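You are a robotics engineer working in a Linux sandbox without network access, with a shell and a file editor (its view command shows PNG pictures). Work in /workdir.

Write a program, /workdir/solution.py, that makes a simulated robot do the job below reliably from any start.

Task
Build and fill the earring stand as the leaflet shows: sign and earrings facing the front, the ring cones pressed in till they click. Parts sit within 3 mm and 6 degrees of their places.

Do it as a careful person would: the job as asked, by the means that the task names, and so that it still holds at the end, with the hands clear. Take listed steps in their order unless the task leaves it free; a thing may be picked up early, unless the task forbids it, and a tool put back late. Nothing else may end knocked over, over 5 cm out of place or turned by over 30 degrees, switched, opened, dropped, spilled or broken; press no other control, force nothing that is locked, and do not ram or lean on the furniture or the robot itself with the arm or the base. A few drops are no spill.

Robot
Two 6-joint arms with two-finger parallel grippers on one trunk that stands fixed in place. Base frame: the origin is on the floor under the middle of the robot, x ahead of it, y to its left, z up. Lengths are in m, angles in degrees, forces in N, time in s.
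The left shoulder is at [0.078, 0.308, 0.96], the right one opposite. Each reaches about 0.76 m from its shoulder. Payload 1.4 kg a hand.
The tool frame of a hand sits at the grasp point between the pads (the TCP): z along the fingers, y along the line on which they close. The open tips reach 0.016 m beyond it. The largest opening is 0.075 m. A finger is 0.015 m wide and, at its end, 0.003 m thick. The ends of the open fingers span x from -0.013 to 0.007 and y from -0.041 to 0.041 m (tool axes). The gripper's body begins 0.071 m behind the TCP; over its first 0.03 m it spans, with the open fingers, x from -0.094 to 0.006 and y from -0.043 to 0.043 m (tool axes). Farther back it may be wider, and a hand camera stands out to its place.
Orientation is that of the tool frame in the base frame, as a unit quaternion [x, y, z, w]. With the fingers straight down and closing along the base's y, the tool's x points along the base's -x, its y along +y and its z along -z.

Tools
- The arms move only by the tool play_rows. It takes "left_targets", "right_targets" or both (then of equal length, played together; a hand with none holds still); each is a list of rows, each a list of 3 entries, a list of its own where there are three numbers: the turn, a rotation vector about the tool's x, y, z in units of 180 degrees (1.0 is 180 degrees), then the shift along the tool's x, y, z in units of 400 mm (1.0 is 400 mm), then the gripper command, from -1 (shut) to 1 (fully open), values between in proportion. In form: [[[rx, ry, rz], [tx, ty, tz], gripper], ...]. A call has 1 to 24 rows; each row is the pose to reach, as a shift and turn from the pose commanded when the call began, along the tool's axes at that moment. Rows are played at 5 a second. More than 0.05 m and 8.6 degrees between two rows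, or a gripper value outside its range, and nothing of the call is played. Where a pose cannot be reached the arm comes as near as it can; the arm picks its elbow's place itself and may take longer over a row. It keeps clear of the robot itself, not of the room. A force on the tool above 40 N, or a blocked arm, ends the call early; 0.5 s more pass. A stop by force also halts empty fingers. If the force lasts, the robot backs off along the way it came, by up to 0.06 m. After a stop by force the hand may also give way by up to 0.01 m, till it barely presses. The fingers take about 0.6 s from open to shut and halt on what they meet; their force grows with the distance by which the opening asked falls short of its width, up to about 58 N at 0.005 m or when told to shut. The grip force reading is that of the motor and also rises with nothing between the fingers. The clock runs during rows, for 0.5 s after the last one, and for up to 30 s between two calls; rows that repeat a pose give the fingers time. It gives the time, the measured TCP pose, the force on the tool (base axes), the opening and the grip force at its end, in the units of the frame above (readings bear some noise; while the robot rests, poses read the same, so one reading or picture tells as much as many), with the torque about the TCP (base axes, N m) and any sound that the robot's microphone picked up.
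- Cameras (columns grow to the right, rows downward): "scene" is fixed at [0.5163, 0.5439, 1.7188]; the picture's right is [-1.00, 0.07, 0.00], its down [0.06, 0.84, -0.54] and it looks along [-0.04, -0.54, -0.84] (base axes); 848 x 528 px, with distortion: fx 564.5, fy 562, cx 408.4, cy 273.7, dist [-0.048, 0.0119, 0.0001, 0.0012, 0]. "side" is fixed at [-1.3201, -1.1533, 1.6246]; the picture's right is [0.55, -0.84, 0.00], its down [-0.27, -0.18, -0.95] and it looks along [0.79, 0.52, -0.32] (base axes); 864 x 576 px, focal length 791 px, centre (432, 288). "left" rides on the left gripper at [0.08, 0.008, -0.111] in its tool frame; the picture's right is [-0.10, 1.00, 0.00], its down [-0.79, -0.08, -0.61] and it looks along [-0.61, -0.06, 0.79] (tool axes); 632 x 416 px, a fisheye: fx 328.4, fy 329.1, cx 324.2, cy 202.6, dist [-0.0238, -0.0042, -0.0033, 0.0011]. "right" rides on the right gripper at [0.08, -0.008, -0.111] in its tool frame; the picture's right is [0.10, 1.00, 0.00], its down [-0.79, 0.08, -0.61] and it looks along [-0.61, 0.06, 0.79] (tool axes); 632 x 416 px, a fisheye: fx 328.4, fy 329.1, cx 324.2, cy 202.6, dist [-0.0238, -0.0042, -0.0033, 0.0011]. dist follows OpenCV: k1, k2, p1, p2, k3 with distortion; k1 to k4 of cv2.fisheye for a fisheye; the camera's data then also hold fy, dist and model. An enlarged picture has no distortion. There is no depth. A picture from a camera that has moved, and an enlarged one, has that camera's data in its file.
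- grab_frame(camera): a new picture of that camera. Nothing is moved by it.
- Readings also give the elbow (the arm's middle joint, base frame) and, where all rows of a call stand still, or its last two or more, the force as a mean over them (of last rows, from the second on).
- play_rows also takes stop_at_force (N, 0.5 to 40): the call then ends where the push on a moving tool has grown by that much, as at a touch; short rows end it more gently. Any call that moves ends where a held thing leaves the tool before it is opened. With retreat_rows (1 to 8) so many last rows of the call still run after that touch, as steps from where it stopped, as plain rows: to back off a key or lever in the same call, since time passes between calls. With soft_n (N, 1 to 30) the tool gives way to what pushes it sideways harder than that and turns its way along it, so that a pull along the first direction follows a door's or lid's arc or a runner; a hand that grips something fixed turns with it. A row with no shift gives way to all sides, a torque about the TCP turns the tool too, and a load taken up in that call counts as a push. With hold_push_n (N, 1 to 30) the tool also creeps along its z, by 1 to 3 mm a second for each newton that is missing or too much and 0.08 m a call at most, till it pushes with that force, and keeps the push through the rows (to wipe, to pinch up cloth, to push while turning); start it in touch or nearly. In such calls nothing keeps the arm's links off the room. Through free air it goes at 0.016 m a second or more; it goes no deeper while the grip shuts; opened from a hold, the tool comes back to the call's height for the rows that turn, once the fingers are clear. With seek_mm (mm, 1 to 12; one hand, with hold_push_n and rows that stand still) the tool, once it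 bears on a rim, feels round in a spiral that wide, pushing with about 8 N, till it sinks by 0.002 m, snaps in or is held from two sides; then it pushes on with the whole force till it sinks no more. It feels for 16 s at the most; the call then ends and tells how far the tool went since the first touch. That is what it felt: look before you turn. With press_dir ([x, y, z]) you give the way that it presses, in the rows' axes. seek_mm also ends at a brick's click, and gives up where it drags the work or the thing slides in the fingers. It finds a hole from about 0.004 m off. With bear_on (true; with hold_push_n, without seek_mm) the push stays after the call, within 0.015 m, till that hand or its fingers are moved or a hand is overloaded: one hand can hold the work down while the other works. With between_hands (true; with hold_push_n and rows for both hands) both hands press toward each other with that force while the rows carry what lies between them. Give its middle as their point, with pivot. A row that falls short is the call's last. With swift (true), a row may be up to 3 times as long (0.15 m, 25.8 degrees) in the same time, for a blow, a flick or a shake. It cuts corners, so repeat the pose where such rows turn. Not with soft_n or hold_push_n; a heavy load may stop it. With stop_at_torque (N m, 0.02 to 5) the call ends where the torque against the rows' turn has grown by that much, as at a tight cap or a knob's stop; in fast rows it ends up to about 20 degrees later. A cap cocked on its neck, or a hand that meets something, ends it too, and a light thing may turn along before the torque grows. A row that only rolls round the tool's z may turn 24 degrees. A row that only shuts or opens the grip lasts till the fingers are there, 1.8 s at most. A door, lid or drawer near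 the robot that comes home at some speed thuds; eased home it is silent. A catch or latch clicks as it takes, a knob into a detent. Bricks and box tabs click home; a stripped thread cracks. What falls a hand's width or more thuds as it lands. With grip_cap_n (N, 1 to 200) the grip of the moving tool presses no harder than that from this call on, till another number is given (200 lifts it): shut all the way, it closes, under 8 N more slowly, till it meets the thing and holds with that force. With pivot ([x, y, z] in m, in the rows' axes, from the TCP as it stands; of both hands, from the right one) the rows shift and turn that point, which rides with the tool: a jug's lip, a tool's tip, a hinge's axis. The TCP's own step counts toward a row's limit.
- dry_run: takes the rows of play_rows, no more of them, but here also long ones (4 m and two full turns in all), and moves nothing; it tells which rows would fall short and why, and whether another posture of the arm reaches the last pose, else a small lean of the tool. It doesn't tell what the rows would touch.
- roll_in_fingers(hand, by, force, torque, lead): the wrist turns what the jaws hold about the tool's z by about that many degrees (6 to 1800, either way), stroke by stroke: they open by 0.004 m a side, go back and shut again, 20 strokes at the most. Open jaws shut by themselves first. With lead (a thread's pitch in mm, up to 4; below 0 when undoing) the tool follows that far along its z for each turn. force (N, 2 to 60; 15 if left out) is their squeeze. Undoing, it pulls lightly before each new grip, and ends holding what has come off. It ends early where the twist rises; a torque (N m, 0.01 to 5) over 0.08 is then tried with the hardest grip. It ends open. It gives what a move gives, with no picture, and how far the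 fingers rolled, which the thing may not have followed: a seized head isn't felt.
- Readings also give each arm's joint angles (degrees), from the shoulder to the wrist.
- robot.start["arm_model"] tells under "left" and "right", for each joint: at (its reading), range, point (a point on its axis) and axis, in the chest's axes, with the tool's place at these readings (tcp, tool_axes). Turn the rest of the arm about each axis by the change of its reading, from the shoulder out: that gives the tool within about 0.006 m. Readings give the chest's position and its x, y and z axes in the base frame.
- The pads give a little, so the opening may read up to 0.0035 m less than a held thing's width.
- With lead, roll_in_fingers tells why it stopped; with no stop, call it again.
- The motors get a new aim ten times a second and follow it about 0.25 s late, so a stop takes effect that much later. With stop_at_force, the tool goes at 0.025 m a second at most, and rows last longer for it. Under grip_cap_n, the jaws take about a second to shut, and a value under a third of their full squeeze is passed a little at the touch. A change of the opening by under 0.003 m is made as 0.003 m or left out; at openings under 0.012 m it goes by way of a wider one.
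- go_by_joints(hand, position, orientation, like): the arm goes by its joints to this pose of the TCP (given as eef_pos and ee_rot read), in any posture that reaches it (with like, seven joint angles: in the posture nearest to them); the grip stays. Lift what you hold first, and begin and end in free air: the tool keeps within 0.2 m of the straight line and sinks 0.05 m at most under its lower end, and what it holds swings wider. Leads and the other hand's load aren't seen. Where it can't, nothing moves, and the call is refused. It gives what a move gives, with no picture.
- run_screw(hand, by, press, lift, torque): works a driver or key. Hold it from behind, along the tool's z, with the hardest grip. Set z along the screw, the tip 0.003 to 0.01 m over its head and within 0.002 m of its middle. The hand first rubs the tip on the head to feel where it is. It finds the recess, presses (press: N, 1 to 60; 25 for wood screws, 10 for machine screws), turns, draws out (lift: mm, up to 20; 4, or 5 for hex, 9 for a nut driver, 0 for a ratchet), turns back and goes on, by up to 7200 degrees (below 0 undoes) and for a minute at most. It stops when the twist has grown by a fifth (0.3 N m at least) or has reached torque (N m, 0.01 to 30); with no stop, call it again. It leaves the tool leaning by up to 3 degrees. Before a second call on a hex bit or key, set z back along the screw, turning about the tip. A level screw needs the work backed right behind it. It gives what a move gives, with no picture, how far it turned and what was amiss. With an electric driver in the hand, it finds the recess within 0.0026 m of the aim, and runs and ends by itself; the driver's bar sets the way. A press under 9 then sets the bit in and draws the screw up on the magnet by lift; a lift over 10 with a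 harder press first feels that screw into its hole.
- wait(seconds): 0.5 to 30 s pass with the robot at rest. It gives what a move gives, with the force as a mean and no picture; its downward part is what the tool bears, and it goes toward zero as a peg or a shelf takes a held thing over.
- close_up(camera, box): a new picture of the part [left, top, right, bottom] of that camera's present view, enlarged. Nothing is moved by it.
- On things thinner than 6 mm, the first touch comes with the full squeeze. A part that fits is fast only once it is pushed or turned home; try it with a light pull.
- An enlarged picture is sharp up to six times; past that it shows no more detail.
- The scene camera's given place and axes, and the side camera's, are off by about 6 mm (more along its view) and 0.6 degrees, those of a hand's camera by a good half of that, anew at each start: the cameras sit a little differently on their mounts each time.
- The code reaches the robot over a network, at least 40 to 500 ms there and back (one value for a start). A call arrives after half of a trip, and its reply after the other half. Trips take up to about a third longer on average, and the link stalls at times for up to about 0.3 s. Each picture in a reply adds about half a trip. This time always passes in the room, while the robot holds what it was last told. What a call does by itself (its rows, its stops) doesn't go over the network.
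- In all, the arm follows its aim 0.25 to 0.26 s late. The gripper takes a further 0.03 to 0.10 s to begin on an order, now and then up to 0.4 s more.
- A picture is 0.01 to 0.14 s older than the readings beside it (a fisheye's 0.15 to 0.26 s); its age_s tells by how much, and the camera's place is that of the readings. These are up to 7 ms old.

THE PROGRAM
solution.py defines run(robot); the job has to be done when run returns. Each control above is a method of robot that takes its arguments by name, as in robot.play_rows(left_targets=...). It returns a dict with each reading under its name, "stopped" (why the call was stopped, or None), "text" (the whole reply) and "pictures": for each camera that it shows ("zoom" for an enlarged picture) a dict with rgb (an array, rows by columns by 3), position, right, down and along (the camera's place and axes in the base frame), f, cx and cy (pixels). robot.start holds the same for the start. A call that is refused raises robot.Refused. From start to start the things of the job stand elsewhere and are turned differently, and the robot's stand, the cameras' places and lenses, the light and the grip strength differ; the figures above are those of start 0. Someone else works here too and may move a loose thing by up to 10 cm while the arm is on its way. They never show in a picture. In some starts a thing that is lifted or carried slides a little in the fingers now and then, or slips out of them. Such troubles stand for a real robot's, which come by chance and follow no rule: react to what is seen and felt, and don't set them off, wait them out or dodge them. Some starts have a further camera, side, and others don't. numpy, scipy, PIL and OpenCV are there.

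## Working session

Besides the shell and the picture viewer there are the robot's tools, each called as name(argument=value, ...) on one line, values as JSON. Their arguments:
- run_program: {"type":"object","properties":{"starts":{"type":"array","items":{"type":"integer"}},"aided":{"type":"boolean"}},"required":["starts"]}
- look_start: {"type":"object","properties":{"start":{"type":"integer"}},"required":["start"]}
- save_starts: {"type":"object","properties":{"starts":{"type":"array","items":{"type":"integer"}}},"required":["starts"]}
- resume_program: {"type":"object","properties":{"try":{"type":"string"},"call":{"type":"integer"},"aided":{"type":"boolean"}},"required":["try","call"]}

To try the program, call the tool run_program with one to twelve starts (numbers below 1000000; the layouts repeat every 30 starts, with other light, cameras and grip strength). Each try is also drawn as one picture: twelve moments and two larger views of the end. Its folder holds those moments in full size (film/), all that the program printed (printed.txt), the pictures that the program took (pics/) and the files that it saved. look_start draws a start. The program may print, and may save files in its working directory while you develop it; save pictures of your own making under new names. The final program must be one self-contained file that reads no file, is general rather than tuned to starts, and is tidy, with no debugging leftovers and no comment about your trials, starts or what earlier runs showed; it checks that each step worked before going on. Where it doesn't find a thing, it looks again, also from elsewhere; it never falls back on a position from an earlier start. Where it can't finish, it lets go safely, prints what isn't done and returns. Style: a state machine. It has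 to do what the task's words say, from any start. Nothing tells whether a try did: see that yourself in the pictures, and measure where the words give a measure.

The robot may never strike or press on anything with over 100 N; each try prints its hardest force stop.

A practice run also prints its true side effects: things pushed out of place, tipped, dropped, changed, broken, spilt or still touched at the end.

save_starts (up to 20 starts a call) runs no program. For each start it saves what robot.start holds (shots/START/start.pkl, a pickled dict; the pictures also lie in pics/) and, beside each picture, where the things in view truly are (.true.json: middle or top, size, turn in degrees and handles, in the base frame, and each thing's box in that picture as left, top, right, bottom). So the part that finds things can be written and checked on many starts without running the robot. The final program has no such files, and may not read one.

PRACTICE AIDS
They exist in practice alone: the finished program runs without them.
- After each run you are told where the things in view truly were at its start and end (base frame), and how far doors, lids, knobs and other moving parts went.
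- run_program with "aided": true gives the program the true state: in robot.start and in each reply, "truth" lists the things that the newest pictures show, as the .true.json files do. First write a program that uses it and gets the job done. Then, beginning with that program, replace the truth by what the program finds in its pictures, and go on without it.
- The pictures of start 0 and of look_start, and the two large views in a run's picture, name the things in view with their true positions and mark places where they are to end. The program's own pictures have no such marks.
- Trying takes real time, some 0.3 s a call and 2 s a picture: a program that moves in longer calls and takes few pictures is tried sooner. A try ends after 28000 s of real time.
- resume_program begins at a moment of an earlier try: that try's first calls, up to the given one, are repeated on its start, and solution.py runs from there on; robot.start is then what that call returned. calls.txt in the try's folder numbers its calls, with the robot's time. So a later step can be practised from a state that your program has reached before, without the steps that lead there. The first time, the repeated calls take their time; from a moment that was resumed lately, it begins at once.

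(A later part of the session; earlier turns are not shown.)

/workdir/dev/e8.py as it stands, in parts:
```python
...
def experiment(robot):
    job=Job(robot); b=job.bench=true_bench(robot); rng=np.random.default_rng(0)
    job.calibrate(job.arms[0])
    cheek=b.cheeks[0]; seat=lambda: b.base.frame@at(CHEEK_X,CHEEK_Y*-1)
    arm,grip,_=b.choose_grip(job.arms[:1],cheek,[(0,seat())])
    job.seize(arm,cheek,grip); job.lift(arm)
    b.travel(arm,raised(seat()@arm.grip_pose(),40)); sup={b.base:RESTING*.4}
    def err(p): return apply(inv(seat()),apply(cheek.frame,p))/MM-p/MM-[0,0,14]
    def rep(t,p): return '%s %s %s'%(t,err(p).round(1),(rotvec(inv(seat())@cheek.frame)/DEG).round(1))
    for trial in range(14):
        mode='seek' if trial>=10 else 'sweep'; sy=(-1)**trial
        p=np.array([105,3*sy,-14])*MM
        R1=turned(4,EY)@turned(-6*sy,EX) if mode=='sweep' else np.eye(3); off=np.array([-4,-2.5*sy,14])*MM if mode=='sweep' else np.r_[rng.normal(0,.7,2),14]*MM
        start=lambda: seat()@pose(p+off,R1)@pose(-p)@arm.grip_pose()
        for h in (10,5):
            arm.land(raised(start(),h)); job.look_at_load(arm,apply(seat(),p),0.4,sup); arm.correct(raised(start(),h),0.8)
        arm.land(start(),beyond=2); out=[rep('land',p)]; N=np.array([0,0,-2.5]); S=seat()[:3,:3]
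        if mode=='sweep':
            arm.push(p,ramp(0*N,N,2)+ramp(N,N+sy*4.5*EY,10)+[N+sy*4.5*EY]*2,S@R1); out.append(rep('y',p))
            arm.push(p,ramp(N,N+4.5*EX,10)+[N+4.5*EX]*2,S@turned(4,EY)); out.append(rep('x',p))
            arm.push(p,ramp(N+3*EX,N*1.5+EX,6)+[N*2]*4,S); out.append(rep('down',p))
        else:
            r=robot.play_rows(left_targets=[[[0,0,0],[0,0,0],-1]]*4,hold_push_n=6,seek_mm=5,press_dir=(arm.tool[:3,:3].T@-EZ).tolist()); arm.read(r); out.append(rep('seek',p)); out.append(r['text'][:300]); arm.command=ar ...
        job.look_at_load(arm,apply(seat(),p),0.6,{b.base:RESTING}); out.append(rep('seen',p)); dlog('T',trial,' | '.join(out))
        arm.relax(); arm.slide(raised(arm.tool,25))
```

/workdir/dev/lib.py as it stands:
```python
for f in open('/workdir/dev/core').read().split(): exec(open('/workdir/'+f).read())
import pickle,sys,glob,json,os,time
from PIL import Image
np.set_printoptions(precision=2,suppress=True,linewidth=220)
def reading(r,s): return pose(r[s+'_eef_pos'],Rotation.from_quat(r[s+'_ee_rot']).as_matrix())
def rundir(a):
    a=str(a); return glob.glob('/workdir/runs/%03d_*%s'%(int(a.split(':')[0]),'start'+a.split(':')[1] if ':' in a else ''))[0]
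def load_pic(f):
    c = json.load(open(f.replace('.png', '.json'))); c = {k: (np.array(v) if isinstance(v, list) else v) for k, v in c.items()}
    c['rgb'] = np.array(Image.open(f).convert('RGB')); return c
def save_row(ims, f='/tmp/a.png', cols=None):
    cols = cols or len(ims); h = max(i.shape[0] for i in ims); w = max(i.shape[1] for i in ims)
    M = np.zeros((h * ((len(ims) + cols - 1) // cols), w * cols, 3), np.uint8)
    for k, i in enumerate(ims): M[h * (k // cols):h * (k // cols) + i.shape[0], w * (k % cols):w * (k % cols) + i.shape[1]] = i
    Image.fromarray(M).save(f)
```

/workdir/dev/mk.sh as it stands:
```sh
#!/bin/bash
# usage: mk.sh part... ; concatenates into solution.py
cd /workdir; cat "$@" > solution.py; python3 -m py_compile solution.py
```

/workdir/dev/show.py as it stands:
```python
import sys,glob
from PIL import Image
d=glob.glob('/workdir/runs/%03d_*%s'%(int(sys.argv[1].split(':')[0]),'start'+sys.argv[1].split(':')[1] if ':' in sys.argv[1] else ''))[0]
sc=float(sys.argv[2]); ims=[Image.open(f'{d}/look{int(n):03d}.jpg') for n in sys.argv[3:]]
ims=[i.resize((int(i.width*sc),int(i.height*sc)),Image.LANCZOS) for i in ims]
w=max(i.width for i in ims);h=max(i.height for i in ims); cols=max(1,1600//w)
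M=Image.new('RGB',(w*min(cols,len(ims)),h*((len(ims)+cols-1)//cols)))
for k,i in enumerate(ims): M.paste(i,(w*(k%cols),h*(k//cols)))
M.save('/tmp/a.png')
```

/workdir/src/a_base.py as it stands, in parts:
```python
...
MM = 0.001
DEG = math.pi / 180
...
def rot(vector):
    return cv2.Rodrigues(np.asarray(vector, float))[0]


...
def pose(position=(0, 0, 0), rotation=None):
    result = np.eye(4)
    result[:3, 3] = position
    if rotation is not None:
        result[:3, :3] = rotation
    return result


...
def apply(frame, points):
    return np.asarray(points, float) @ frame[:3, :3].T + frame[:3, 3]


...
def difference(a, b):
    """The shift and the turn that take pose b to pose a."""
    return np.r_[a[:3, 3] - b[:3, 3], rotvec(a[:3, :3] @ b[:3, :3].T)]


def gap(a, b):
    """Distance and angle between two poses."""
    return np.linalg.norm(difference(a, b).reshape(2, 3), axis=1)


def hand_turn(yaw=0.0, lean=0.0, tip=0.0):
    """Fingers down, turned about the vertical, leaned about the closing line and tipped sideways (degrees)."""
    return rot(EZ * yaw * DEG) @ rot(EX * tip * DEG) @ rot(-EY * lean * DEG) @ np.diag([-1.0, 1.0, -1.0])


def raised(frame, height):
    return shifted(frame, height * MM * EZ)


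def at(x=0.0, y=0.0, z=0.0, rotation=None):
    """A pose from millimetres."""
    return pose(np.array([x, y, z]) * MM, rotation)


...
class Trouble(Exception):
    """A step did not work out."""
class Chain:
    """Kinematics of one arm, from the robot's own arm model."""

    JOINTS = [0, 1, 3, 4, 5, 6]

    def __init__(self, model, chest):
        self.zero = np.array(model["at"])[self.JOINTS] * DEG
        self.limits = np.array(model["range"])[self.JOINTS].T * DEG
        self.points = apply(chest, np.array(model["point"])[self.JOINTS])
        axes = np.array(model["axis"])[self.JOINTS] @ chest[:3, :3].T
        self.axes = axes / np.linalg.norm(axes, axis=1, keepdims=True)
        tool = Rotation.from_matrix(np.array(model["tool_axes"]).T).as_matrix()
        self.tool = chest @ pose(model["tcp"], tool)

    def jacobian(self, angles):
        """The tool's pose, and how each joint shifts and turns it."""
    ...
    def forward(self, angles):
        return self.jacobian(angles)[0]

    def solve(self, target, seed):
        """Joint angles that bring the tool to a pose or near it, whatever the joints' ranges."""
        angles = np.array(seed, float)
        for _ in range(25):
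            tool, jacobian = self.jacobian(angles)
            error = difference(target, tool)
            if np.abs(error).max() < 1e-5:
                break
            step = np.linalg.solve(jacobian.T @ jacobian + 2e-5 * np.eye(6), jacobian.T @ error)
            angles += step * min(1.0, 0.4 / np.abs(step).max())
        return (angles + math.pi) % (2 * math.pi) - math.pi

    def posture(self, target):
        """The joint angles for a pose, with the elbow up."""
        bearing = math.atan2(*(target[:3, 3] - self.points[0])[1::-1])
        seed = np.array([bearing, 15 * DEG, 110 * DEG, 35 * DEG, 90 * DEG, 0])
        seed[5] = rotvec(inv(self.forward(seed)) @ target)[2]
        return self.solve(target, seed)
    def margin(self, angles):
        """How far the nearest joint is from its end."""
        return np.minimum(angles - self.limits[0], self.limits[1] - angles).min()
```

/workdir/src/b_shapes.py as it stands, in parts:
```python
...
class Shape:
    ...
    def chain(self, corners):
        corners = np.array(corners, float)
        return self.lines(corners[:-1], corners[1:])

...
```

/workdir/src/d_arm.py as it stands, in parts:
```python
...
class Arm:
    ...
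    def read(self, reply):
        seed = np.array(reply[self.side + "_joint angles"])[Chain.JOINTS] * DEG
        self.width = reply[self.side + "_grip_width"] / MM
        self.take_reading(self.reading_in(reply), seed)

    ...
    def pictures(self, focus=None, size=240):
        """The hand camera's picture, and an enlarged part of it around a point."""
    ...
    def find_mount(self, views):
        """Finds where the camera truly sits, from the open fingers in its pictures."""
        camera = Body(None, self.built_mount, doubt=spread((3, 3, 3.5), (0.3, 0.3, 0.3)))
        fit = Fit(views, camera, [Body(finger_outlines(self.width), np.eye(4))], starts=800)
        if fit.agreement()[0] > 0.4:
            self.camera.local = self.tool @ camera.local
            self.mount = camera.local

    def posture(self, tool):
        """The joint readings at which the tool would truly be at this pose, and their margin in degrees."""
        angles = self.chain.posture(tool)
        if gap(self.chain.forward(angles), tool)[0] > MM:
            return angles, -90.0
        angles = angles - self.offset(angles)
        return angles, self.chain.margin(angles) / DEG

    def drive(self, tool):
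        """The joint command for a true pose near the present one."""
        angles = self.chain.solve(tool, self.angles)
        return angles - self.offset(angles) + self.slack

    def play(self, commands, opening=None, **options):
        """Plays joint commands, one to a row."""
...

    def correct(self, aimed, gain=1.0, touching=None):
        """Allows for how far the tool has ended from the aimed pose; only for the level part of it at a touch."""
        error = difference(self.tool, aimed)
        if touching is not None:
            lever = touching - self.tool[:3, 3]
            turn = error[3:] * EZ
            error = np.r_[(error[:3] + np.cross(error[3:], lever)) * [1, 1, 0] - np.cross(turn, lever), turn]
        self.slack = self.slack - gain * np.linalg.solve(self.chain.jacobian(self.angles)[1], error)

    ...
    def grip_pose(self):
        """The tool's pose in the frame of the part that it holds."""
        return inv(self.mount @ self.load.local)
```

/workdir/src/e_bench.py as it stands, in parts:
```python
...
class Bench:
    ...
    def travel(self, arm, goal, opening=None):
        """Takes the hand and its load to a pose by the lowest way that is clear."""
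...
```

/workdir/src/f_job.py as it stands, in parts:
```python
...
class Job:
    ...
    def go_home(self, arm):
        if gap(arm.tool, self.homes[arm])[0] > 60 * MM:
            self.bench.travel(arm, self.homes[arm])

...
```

run_program(starts=[4], aided=true)

```text
start 4: the program ran to its end; ended at 92 s after 41 calls; force stops 0; side effects: stand cheek is still touched; picture: runs/013_start4/film.png
truly, at the start (base frame, m): stepped cheek middle [0.438, 0.14, 0.843], turned -90.0 degrees; stepped cheek middle [0.438, 0.195, 0.843], turned -90.0 degrees; slotted card rail middle [0.225, 0.243, 0.763], turned 74.0 degrees; slotted card rail middle [0.275, -0.05, 0.763], turned -90.0 degrees; slotted card rail middle [0.279, -0.337, 0.763], turned 85.0 degrees; earring sign middle [0.425, 0.305, 0.777], turned 0.0 degrees; red earring card middle [0.372, -0.389, 0.783], turned -90.0 degrees; blue earring card middle [0.372, -0.317, 0.783], turned -90.0 degrees; green earring card middle [0.372, -0.245, 0.783], turned -90.0 degrees; green earring card middle [0.427, -0.245, 0.783], turned -90.0 degrees; red earring card middle [0.427, -0.389, 0.783], turned -90.0 degrees; blue earring card middle [0.427, -0.317, 0.783], turned -90.0 degrees; blue earring card middle [0.482, -0.317, 0.783], turned -90.0 degrees; green earring card middle [0.482, -0.245, 0.783], turned -90.0 degrees; red earring card middle [0.482, -0.389, 0.783], turned -90.0 degrees; ring cone middle [0.405, 0.25, 0.787], turned -90.0 degrees
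truly, at the end (base frame, m): stepped cheek middle [0.432, -0.158, 0.861], turned -91.0 degrees; stepped cheek middle [0.438, 0.195, 0.843], turned -90.0 degrees; slotted card rail middle [0.225, 0.243, 0.763], turned 74.0 degrees; slotted card rail middle [0.275, -0.05, 0.763], turned -90.0 degrees; slotted card rail middle [0.279, -0.337, 0.763], turned 85.0 degrees; earring sign middle [0.425, 0.305, 0.777], turned 0.0 degrees; red earring card middle [0.372, -0.389, 0.783], turned -90.0 degrees; blue earring card middle [0.372, -0.317, 0.783], turned -90.0 degrees; green earring card middle [0.372, -0.245, 0.783], turned -90.0 degrees; green earring card middle [0.427, -0.245, 0.783], turned -90.0 degrees; red earring card middle [0.427, -0.389, 0.783], turned -90.0 degrees; blue earring card middle [0.427, -0.317, 0.783], turned -90.0 degrees; blue earring card middle [0.482, -0.317, 0.783], turned -90.0 degrees; green earring card middle [0.482, -0.245, 0.783], turned -90.0 degrees; red earring card middle [0.482, -0.389, 0.783], turned -90.0 degrees; ring cone middle [0.405, 0.25, 0.787], turned -90.0 degrees
ok_at_load(arm,apply(seat(),p),0.4,sup); arm.correct(raised(start(),h),0.8)
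    ~~~~~~~~^^^^^^^^^^^^^^^^^^^
  File "solution.py", line 744, in land
    self.play(swing + [self.drive(raised(tool, z)) for z in np.linspace(height, -beyond, 12)[1:]])
    ~~~~~~~~~^^^^^^^^^^^^^^^^^^^^^^^^^^^^^^^^^^^^^^^^^^^^^^^^^^^^^^^^^^^^^^^^^^^^^^^^^^^^^^^^^^^^^
  File "solution.py", line 728, in play
    raise Trouble(f"the {self.side} arm was stopped: {reply['stopped']}")
<run_path>.Trouble: the left arm was stopped: stopped in row 7 (left hand): the arm was blocked; the commanded pose is now the measured one
```

```bash
cd /workdir; grep -v "  look" runs/013_start4/log.txt | tr -s ' ' | cut -c1-420
```

```text
[34] T 0 land [-3.2 -2.7 -0.1] [-6.3 4.1 -0.1] | y [-6.4 3.5 -8.9] [-5.2 5.2 0.2] | x [ 3.6 1.3 -10.6] [-1.4 3.4 0.4] | down [ 0.7 -0.5 -14. ] [-0.7 1.1 -0.3] | seen [ 3.3 0. -12.4] [-0.7 0.4 0.1]
[41] Traceback (most recent call last):
 File "solution.py", line 1119, in run
 try: experiment(robot)
 ~~~~~~~~~~^^^^^^^
 File "solution.py", line 1138, in experiment
 arm.land(raised(start(),h)); job.look_at_load(arm,apply(seat(),p),0.4,sup); arm.correct(raised(start(),h),0.8)
 ~~~~~~~~^^^^^^^^^^^^^^^^^^^
 File "solution.py", line 744, in land
 self.play(swing + [self.drive(raised(tool, z)) for z in np.linspace(height, -beyond, 12)[1:]])
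 ~~~~~~~~~^^^^^^^^^^^^^^^^^^^^^^^^^^^^^^^^^^^^^^^^^^^^^^^^^^^^^^^^^^^^^^^^^^^^^^^^^^^^^^^^^^^^^
 File "solution.py", line 728, in play
 raise Trouble(f"the {self.side} arm was stopped: {reply['stopped']}")
<run_path>.Trouble: the left arm was stopped: stopped in row 7 (left hand): the arm was blocked; the commanded pose is now the measured one
```

```bash
cd /workdir; tail -12 runs/013_start4/calls.txt | cut -c1-200; grep "look" runs/013_start4/log.txt | head -16| tail -5 | cut -c1-150; python3 dev/show.py 13 0.62 13 14
```

```text
30 69.4 s play_rows
31 72.8 s play_rows
32 75.7 s play_rows
33 76.1 s grab_frame
34 76.8 s close_up
35 78.5 s play_rows
36 80.9 s play_rows
37 86.8 s play_rows
38 87.9 s play_rows
39 88.3 s grab_frame
40 89.0 s close_up
41 91.5 s play_rows
[25]      look007 l 0.73/772 cam 4.6 0.3 cheek 0.69/218 moved 0.1 0.1 base 0.80/206 moved 0.3 0.2 0.2s
[28]      look008 l 0.73/753 cam 0.7 0.1 cheek 0.68/216 moved 0.1 0.1 base 0.80/211 moved 0.1 0.2 0.2s
[34]      look009 l 0.71/682 cam 2.6 0.5 cheek 0.70/168 moved 0.1 0.2 base 0.70/206 moved 0.4 0.2 0.2s
[40]      look010 l 0.70/828 cam 3.3 0.5 cheek 0.67/215 moved 0.1 0.1 base 0.76/200 moved 0.8 0.4 0.2s
    arm.land(raised(start(),h)); job.look_at_load(arm,apply(seat(),p),0.4,sup); arm.correct(raised(start(),h),0.8)Traceback (most recent call last):
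  File "/workdir/dev/show.py", line 4, in <module>
    sc=float(sys.argv[2]); ims=[Image.open(f'{d}/look{int(n):03d}.jpg') for n in sys.argv[3:]]
                                ~~~~~~~~~~^^^^^^^^^^^^^^^^^^^^^^^^^^^^^
    fp = builtins.open(filename, "rb")
FileNotFoundError: [Errno 2] No such file or directory: '/workdir/runs/013_start4/look013.jpg'
```

View /tmp/a.png

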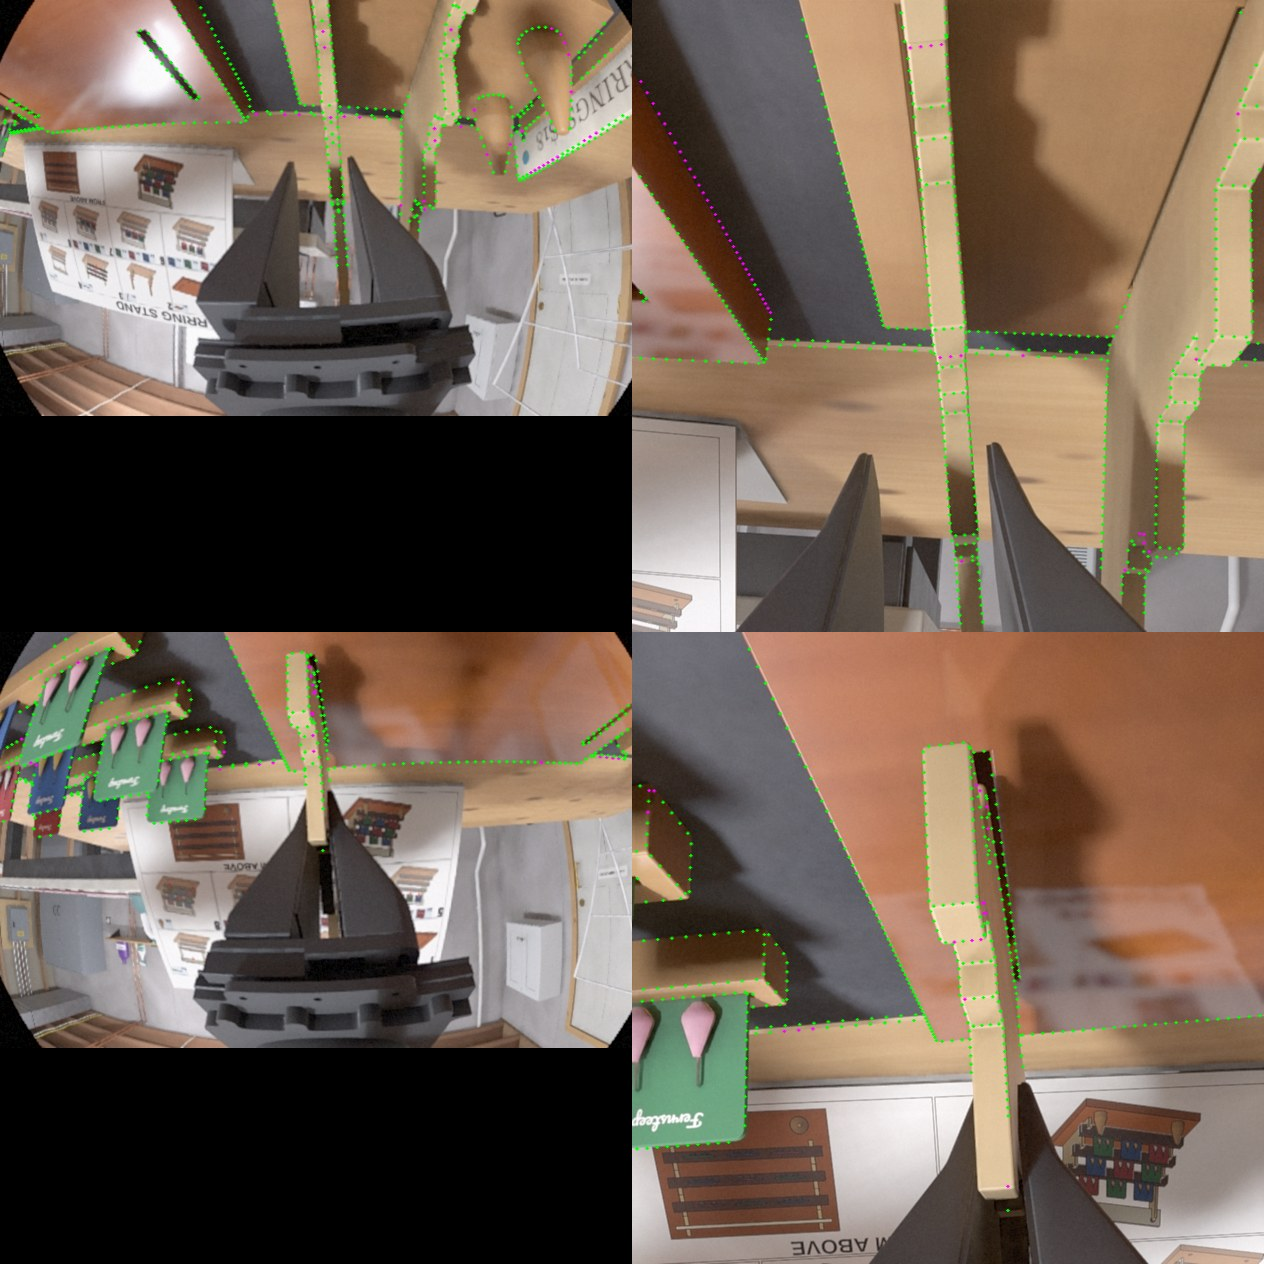

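```bash
cd /workdir; cat > dev/calls.py <<'EOF'
exec(open('/workdir/dev/lib.py').read())
log=pickle.load(open(rundir(sys.argv[1])+'/log.pkl','rb')); a,b=int(sys.argv[2]),int(sys.argv[3]); st=log[0][2]
cmd={s:reading(st,s) for s in ('left','right')}
for i,(n,kw,r) in enumerate(log):
    for s in cmd:
        if n=='play_rows' and s+'_targets' in kw:
            row=kw[s+'_targets'][-1]; cmd[s]=cmd[s]@pose(np.array(row[1])*.4,rot(np.array(row[0])*math.pi))
            if a<=i<=b: print(i,s[0],len(kw[s+'_targets']),'read',reading(r,s)[:3,3]/MM,'cmd-read',difference(cmd[s],reading(r,s))/([MM]*3+[DEG]*3),'F',r[s+'_contact_force'],'w %.1f'%(r[s+'_grip_width']*1000),r['stopped'] or '',[l for l in r['text'].split('\n') if 'sound' in l.lower() or 'reach' in l or 'heard' in l] or '')
            if r['stopped']: cmd[s]=reading(r,s)
EOF
python3 dev/calls.py 13 26 41;  python3 dev/show.py 13 0.62 9 10
```

```text
26 l 24 read [ 441.7 -149.   838.5] cmd-read [ 2.33 -0.53 -0.41 -0.28 -0.25 -0.23] F [-0.5, 0.3, 0.5] w 5.3  
29 l 24 read [ 440.7 -149.7  832.1] cmd-read [ 1.25 -0.23 -1.69  0.01 -0.2   0.07] F [-0.4, 1.2, 1.6] w 5.3  
30 l 14 read [ 438.7 -144.8  824.1] cmd-read [ -3.25  43.12 -21.53   9.65   2.47   1.53] F [0.8, -4.8, 2.0] w 5.3  
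31 l 12 read [ 446.1 -150.1  820.9] cmd-read [14.66 10.    1.07  1.06 -2.7   2.02] F [-3.9, 1.8, 0.7] w 5.3  
32 l 10 read [ 441.3 -152.4  816.1] cmd-read [-14.19  15.84 -31.28   4.37   4.33  -1.02] F [-0.1, -0.5, 5.1] w 5.3  
35 l 2 read [ 443.2 -152.   817.6] cmd-read [ 1.04 -0.35 -1.59 -0.12  0.18 -0.47] F [-2.6, 2.0, -0.3] w 5.3  
36 l 7 read [ 441.9 -150.   835. ] cmd-read [ 3.39 -1.43  7.95 -0.72 -0.73 -0.13] F [2.7, -4.7, -0.5] w 5.3  
37 l 24 read [ 429.8 -146.   836.8] cmd-read [ 2.53  0.34  1.83 -0.1  -0.16 -0.17] F [-0.5, 0.5, -0.9] w 5.3  
38 l 1 read [ 431.1 -147.6  837.3] cmd-read [ 1.78  0.62  0.3   0.17  0.01 -0.21] F [-1.3, 1.8, 0.0] w 5.3  
41 l 24 read [ 426.  -150.3  824.8] cmd-read [ -81.62  143.32 -195.35   28.14   28.28    3.7 ] F [-0.8, 1.0, 1.5] w 5.3 stopped in row 7 (left hand): the arm was blocked; the commanded pose is now the measured one 
```

```bash
cd /workdir; python3 - <<'EOF'
exec(open('/workdir/dev/lib.py').read())
log=pickle.load(open(rundir(13)+'/log.pkl','rb')); st=log[0][2]
for i in (26,29,30,32,37,38,41): print(i,log[i][2]['left_joint angles'])
ch=Chain(st['arm_model']['left'],pose(st['chest position']))
for j3 in (2,10,20,30,45,60,90,120,150,175):
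    q=np.array([0,30,j3,30,90,0])*DEG; T,J=ch.jacobian(q); print(j3,np.linalg.svd(J*np.array([1,1,1,.2,.2,.2])[:,None])[1][-1].round(3),end=' | ')
EOF
```

```text
26 [53.8, 59.1, 0.0, 52.8, 38.3, 115.4, 46.2]
29 [53.9, 59.1, 0.0, 54.4, 36.5, 115.5, 45.8]
30 [53.7, 59.7, 0.0, 54.4, 37.4, 115.2, 45.9]
32 [55.7, 64.4, 0.0, 48.2, 39.4, 121.2, 44.3]
37 [56.5, 74.2, 0.0, 22.2, 63.1, 122.1, 44.2]
38 [56.5, 75.3, 0.0, 19.9, 63.8, 122.1, 44.2]
41 [59.7, 77.5, 0.0, 21.0, 61.5, 131.9, 43.7]
2 0.016 | 10 0.005 | 20 0.008 | 30 0.019 | 45 0.035 | 60 0.048 | 90 0.07 | 120 0.09 | 150 0.1 | 175 0.024 | 
```

```bash
cd /workdir; python3 - <<'EOF'
s=open('src/a_base.py').read()
s=s.replace('''        self.points = apply(chest''','''        self.limits[0, 2] = self.BENT_ELBOW
        self.points = apply(chest''')
s=s.replace('''    JOINTS = [0, 1, 3, 4, 5, 6]
''','''    JOINTS = [0, 1, 3, 4, 5, 6]
    BENT_ELBOW = 28 * DEG
''')
old=s[s.index('    def solve(self'):s.index('    def posture(self')]
s=s.replace(old,'''    def solve(self, target, seed):
        """Joint angles that bring the tool to a pose or near it; of the joints' ranges only the elbow's is kept."""
        angles = np.array(seed, float)
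        for _ in range(25):
            tool, jacobian = self.jacobian(angles)
            error = difference(target, tool)
            if np.abs(error).max() < 1e-5:
                break
            step = np.linalg.solve(jacobian.T @ jacobian + 2e-5 * np.eye(6), jacobian.T @ error)
            if angles[2] <= self.BENT_ELBOW and step[2] < 0:
                jacobian[:, 2] = 0
                step = np.linalg.solve(jacobian.T @ jacobian + 2e-5 * np.eye(6), jacobian.T @ error)
            angles += step * min(1.0, 0.4 / (np.abs(step).max() + 1e-9))
            angles[2] = max(angles[2], self.BENT_ELBOW)
        return (angles + math.pi) % (2 * math.pi) - math.pi

''')
s=s.replace('''        """How far the nearest joint is from its end."""
        return np.minimum(angles - self.limits[0], self.limits[1] - angles).min()''','''        """How far the nearest joint is from its end; an elbow that is nearly straight counts as nearer."""
        return np.minimum((angles - self.limits[0]) / [1, 1, 4.5, 1, 1, 1], self.limits[1] - angles).min()''')
open('src/a_base.py','w').write(s)
s=open('src/d_arm.py').read()
s=s.replace('''        angles = self.chain.solve(tool, self.angles)
        return angles''','''        angles = self.chain.solve(tool, self.angles)
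        if gap(self.chain.forward(angles), tool)[0] > 10 * MM:
            raise Trouble(f"a pose is out of the {self.side} arm's reach")
        return angles''')
s=s.replace('''        self.slack = self.slack - gain * np.linalg.solve(self.chain.jacobian(self.angles)[1], error)''','''        self.slack = np.clip(self.slack - gain * np.linalg.solve(self.chain.jacobian(self.angles)[1], error), -limit, limit)''').replace("def correct(self, aimed, gain=1.0, touching=None):","def correct(self, aimed, gain=1.0, touching=None, limit=3 * DEG):")
open('src/d_arm.py','w').write(s)
s=open('dev/e8.py').read()
s=s.replace("CHEEK_Y*-1","CHEEK_Y").replace("    b.travel(arm,raised(seat()@arm.grip_pose(),40))","""    R=job.arms[1]; b.travel(arm,at(430,40,860)@arm.grip_pose()); b.travel(R,at(490,-50,850,hand_turn(75,45))); R.find_mount(R.pictures())
    v=R.pictures(apply(cheek.frame,np.array([.065,0,0])),330); pickle.dump((cheek.frame,R.camera.frame),open('side.pkl','wb')); job.go_home(R)
    b.travel(arm,raised(seat()@arm.grip_pose(),40))""")
open('dev/e8.py','w').write(s)
EOF
dev/mk.sh $(cat dev/core) src/dev.py dev/e8.py
```

```text
(no output)
```

run_program(starts=[4], aided=true)

```text
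start 4: the program ran to its end; ended at 585 s after 222 calls; force stops 0; side effects: stand cheek is still touched; picture: runs/014_start4/film.png
truly, at the start (base frame, m): stepped cheek middle [0.438, 0.14, 0.843], turned -90.0 degrees; stepped cheek middle [0.438, 0.195, 0.843], turned -90.0 degrees; slotted card rail middle [0.225, 0.243, 0.763], turned 74.0 degrees; slotted card rail middle [0.275, -0.05, 0.763], turned -90.0 degrees; slotted card rail middle [0.279, -0.337, 0.763], turned 85.0 degrees; earring sign middle [0.425, 0.305, 0.777], turned 0.0 degrees; red earring card middle [0.372, -0.389, 0.783], turned -90.0 degrees; blue earring card middle [0.372, -0.317, 0.783], turned -90.0 degrees; green earring card middle [0.372, -0.245, 0.783], turned -90.0 degrees; green earring card middle [0.427, -0.245, 0.783], turned -90.0 degrees; red earring card middle [0.427, -0.389, 0.783], turned -90.0 degrees; blue earring card middle [0.427, -0.317, 0.783], turned -90.0 degrees; blue earring card middle [0.482, -0.317, 0.783], turned -90.0 degrees; green earring card middle [0.482, -0.245, 0.783], turned -90.0 degrees; red earring card middle [0.482, -0.389, 0.783], turned -90.0 degrees; ring cone middle [0.405, 0.25, 0.787], turned -90.0 degrees
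truly, at the end (base frame, m): stepped cheek middle [0.431, 0.053, 0.858], turned -89.0 degrees; stepped cheek middle [0.438, 0.195, 0.843], turned -90.0 degrees; slotted card rail middle [0.225, 0.243, 0.763], turned 74.0 degrees; slotted card rail middle [0.275, -0.05, 0.763], turned -90.0 degrees; slotted card rail middle [0.279, -0.337, 0.763], turned 85.0 degrees; earring sign middle [0.425, 0.305, 0.777], turned 0.0 degrees; red earring card middle [0.372, -0.389, 0.783], turned -90.0 degrees; blue earring card middle [0.372, -0.317, 0.783], turned -90.0 degrees; green earring card middle [0.372, -0.245, 0.783], turned -90.0 degrees; green earring card middle [0.427, -0.245, 0.783], turned -90.0 degrees; red earring card middle [0.427, -0.389, 0.783], turned -90.0 degrees; blue earring card middle [0.427, -0.317, 0.783], turned -90.0 degrees; blue earring card middle [0.482, -0.317, 0.783], turned -90.0 degrees; green earring card middle [0.482, -0.245, 0.783], turned -90.0 degrees; red earring card middle [0.482, -0.389, 0.783], turned -90.0 degrees; ring cone middle [0.405, 0.25, 0.787], turned -90.0 degrees
```

```bash
cd /workdir; grep -v "  look" runs/014_start4/log.txt | tr -s ' ' | cut -c1-420; ls runs/014_start4/pics | grep -A3 right.png | tail -5
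```

```text
[42] T 0 land [-3. -2.5 -0.1] [-6.3 3.7 0.4] | y [-8. 2.9 -8. ] [-5.3 5.4 0.4] | x [ 2.9 2.4 -6.4] [-1.4 2.6 0.6] | down [ -0.1 -0.8 -13.2] [-1.4 1.2 -0.1] | seen [ 3.3 -0. -12.4] [-1.5 1.1 0.1]
[57] T 1 land [-3.2 2.1 -0.9] [ 5.9 3.7 -0.1] | y [-10. -4.7 -7.3] [ 5. 5.2 -1.2] | x [ 4.5 1.5 -2.9] [-0. 1.6 1.4] | down [ 1.5 -0.3 -11.7] [-0.8 1. -0.1] | seen [ 2.8 0.2 -11.7] [-0.7 1. 0.1]
[71] T 2 land [-4.7 -1.8 -0.9] [-6.2 4.3 0.4] | y [-12.4 2.7 -9.2] [-5.5 6. 0.2] | x [ 4.9 2.4 -2.7] [-1.4 1.1 1.3] | down [ 1.6 -0.6 -10. ] [-1.3 1.2 0.1] | seen [ 2.8 0.2 -9.9] [-1.3 1.3 0.2]
[86] T 3 land [-3.5 1.5 -0.4] [6. 3.9 0. ] | y [-10.3 -4.9 -7.4] [ 5.1 5.4 -1.1] | x [ 4.8 1.6 -3.1] [0.1 1.6 1.4] | down [ 1.6 0. -12. ] [-0.6 1.1 0. ] | seen [ 2.7 0.4 -11.8] [-0.4 1.1 0.2]
[100] T 4 land [-3.3 -1.6 -0.9] [-6.1 4. 0.4] | y [-7.8 2.5 -8.6] [-5.8 5.3 0.4] | x [ 4.8 2.4 -6.6] [-1.5 2.2 0.8] | down [ 2.9 0.8 -13.1] [-1. 1. 0.2] | seen [ 3.5 0.3 -12.4] [-0.9 1.1 0.2]
[114] T 5 land [-4.3 3.1 -0.5] [5.9 4.2 0.2] | y [-11.5 -5.3 -7.5] [ 4.5 5.6 -1.2] | x [ 4. 0.1 -0.9] [-0.1 1.5 1.9] | down [ 1.2 -0.6 -8.5] [-0.8 1.1 0.2] | seen [ 3.2 0.4 -8.4] [-0.8 1.2 0.4]
[128] T 6 land [-3.2 -3. 0.1] [-6.2 3.8 0.4] | y [-7.6 3.1 -5.5] [-5.1 5. 0.5] | x [ 4.8 2.3 -2.6] [-1.2 1.9 1. ] | down [ 1.1 -1. -11.9] [-1.5 1.2 -0. ] | seen [ 2.9 0.1 -12. ] [-1.5 1.3 0.1]
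[143] T 7 land [-3.4 2.3 -1. ] [ 6.1 4. -0.1] | y [-9.4 -4.6 -7.2] [ 4.9 5.3 -1.2] | x [ 4.6 2. -3.5] [0.2 1.7 1.5] | down [ 1.8 -0. -12.7] [-0.6 1. 0. ] | seen [ 2.8 0.3 -12.3] [-0.3 1. 0.1]
[157] T 8 land [-3. -3.9 0.2] [-6.3 3.7 0.3] | y [-8.4 3.2 -7.6] [-4.9 5.2 0.6] | x [ 4.4 2.3 -4.7] [-1. 2.1 0.9] | down [ 1.6 -0.6 -12.7] [-1. 0.9 0.1] | seen [ 3.5 0.3 -12.3] [-0.9 1. 0.2]
[172] T 9 land [-3.7 1.9 -1.9] [5.8 3.9 0.1] | y [-10.1 -4.6 -7.3] [ 5.2 5.2 -1.1] | x [ 4.6 1. -1. ] [0.1 1.5 1.7] | down [ 1.8 0.3 -8.2] [-0.3 0.6 0.1] | seen [ 2.9 0.4 -8.1] [-0.2 0.7 0.2]
[184] T 10 land [ 0.9 -0.4 -0.6] [-0.1 0. 0.3] | seek [ 4.5 0.9 -12.7] [-0.4 -0.8 0.4] | t: 449.0
left_eef_pos: [0.4415, 0.045, 0.8123]
left_ee_rot: [0.027, 0.931, -0.002, 0.365]
left_contact_force: [0.3, 0.2, 0.1]
left_mean force: [-1.55, 0.53, 4.82]
left_wrist_torque: [0.01, -0.01, 0.02]
left_grip_width: 0.0053
left_gripper_force: 53.9
left_joint angles: [40.1, 31.1, 0.0, 112.5, 0.4, | seen [ 3.8 0. -13.4] [-0.3 -0.5 0.3]
[196] T 11 land [ 0.1 -0.5 -0.5] [-0.4 0.1 0.1] | seek [ 4.1 -0.5 -10.8] [-4.7 -4.8 0.1] | t: 493.6
left_eef_pos: [0.4389, 0.0481, 0.8111]
left_ee_rot: [0.014, 0.916, -0.037, 0.399]
left_contact_force: [-1.1, 0.2, 6.7]
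left_mean force: [-2.57, 0.65, 6.76]
left_wrist_torque: [0.02, 0.4, 0.02]
left_grip_width: 0.0053
left_gripper_force: 54.5
left_joint angles: [39.7, 28.9, 0.0, 120.4, -11.3 | seen [ 3.2 -0.3 -10.7] [-4.7 -2. 0.3]
[208] T 12 land [-7.1 0.7 -1.4] [0.3 0.5 0.1] | seek [-5.2 -0.7 1.8] [ 2.4 -2.3 2.9] | t: 536.8
left_eef_pos: [0.4236, 0.0464, 0.8242]
left_ee_rot: [0.002, 0.915, 0.036, 0.402]
left_contact_force: [0.1, 1.4, 7.5]
left_mean force: [-1.39, 0.5, 7.55]
left_wrist_torque: [0.02, 0.29, -0.06]
left_grip_width: 0.0053
left_gripper_force: 53.9
left_joint angles: [44.4, 28.2, 0.0, 115.9, 0.4, 1 | seen [-2.9 2.7 3.1] [ 2.9 -1.7 2.9]
[220] T 13 land [-6.7 0.3 -2. ] [ 0.2 1.4 -0.8] | seek [-2. -0.7 -0.2] [ 0.7 -1.4 1.1] | t: 579.6
left_eef_pos: [0.4259, 0.0475, 0.8217]
left_ee_rot: [0.011, 0.914, 0.014, 0.405]
left_contact_force: [1.8, 2.2, 6.6]
left_mean force: [-1.28, 0.65, 7.51]
left_wrist_torque: [0.02, 0.15, -0.1]
left_grip_width: 0.0053
left_gripper_force: 54.1
left_joint angles: [43.3, 27.5, 0.0, 118.6, -4.4, | seen [-2.2 0.5 -0.4] [0.5 0. 1. ]
033_right.json
033_right.png
034_zoom.json
034_zoom.png
041_left.json
```

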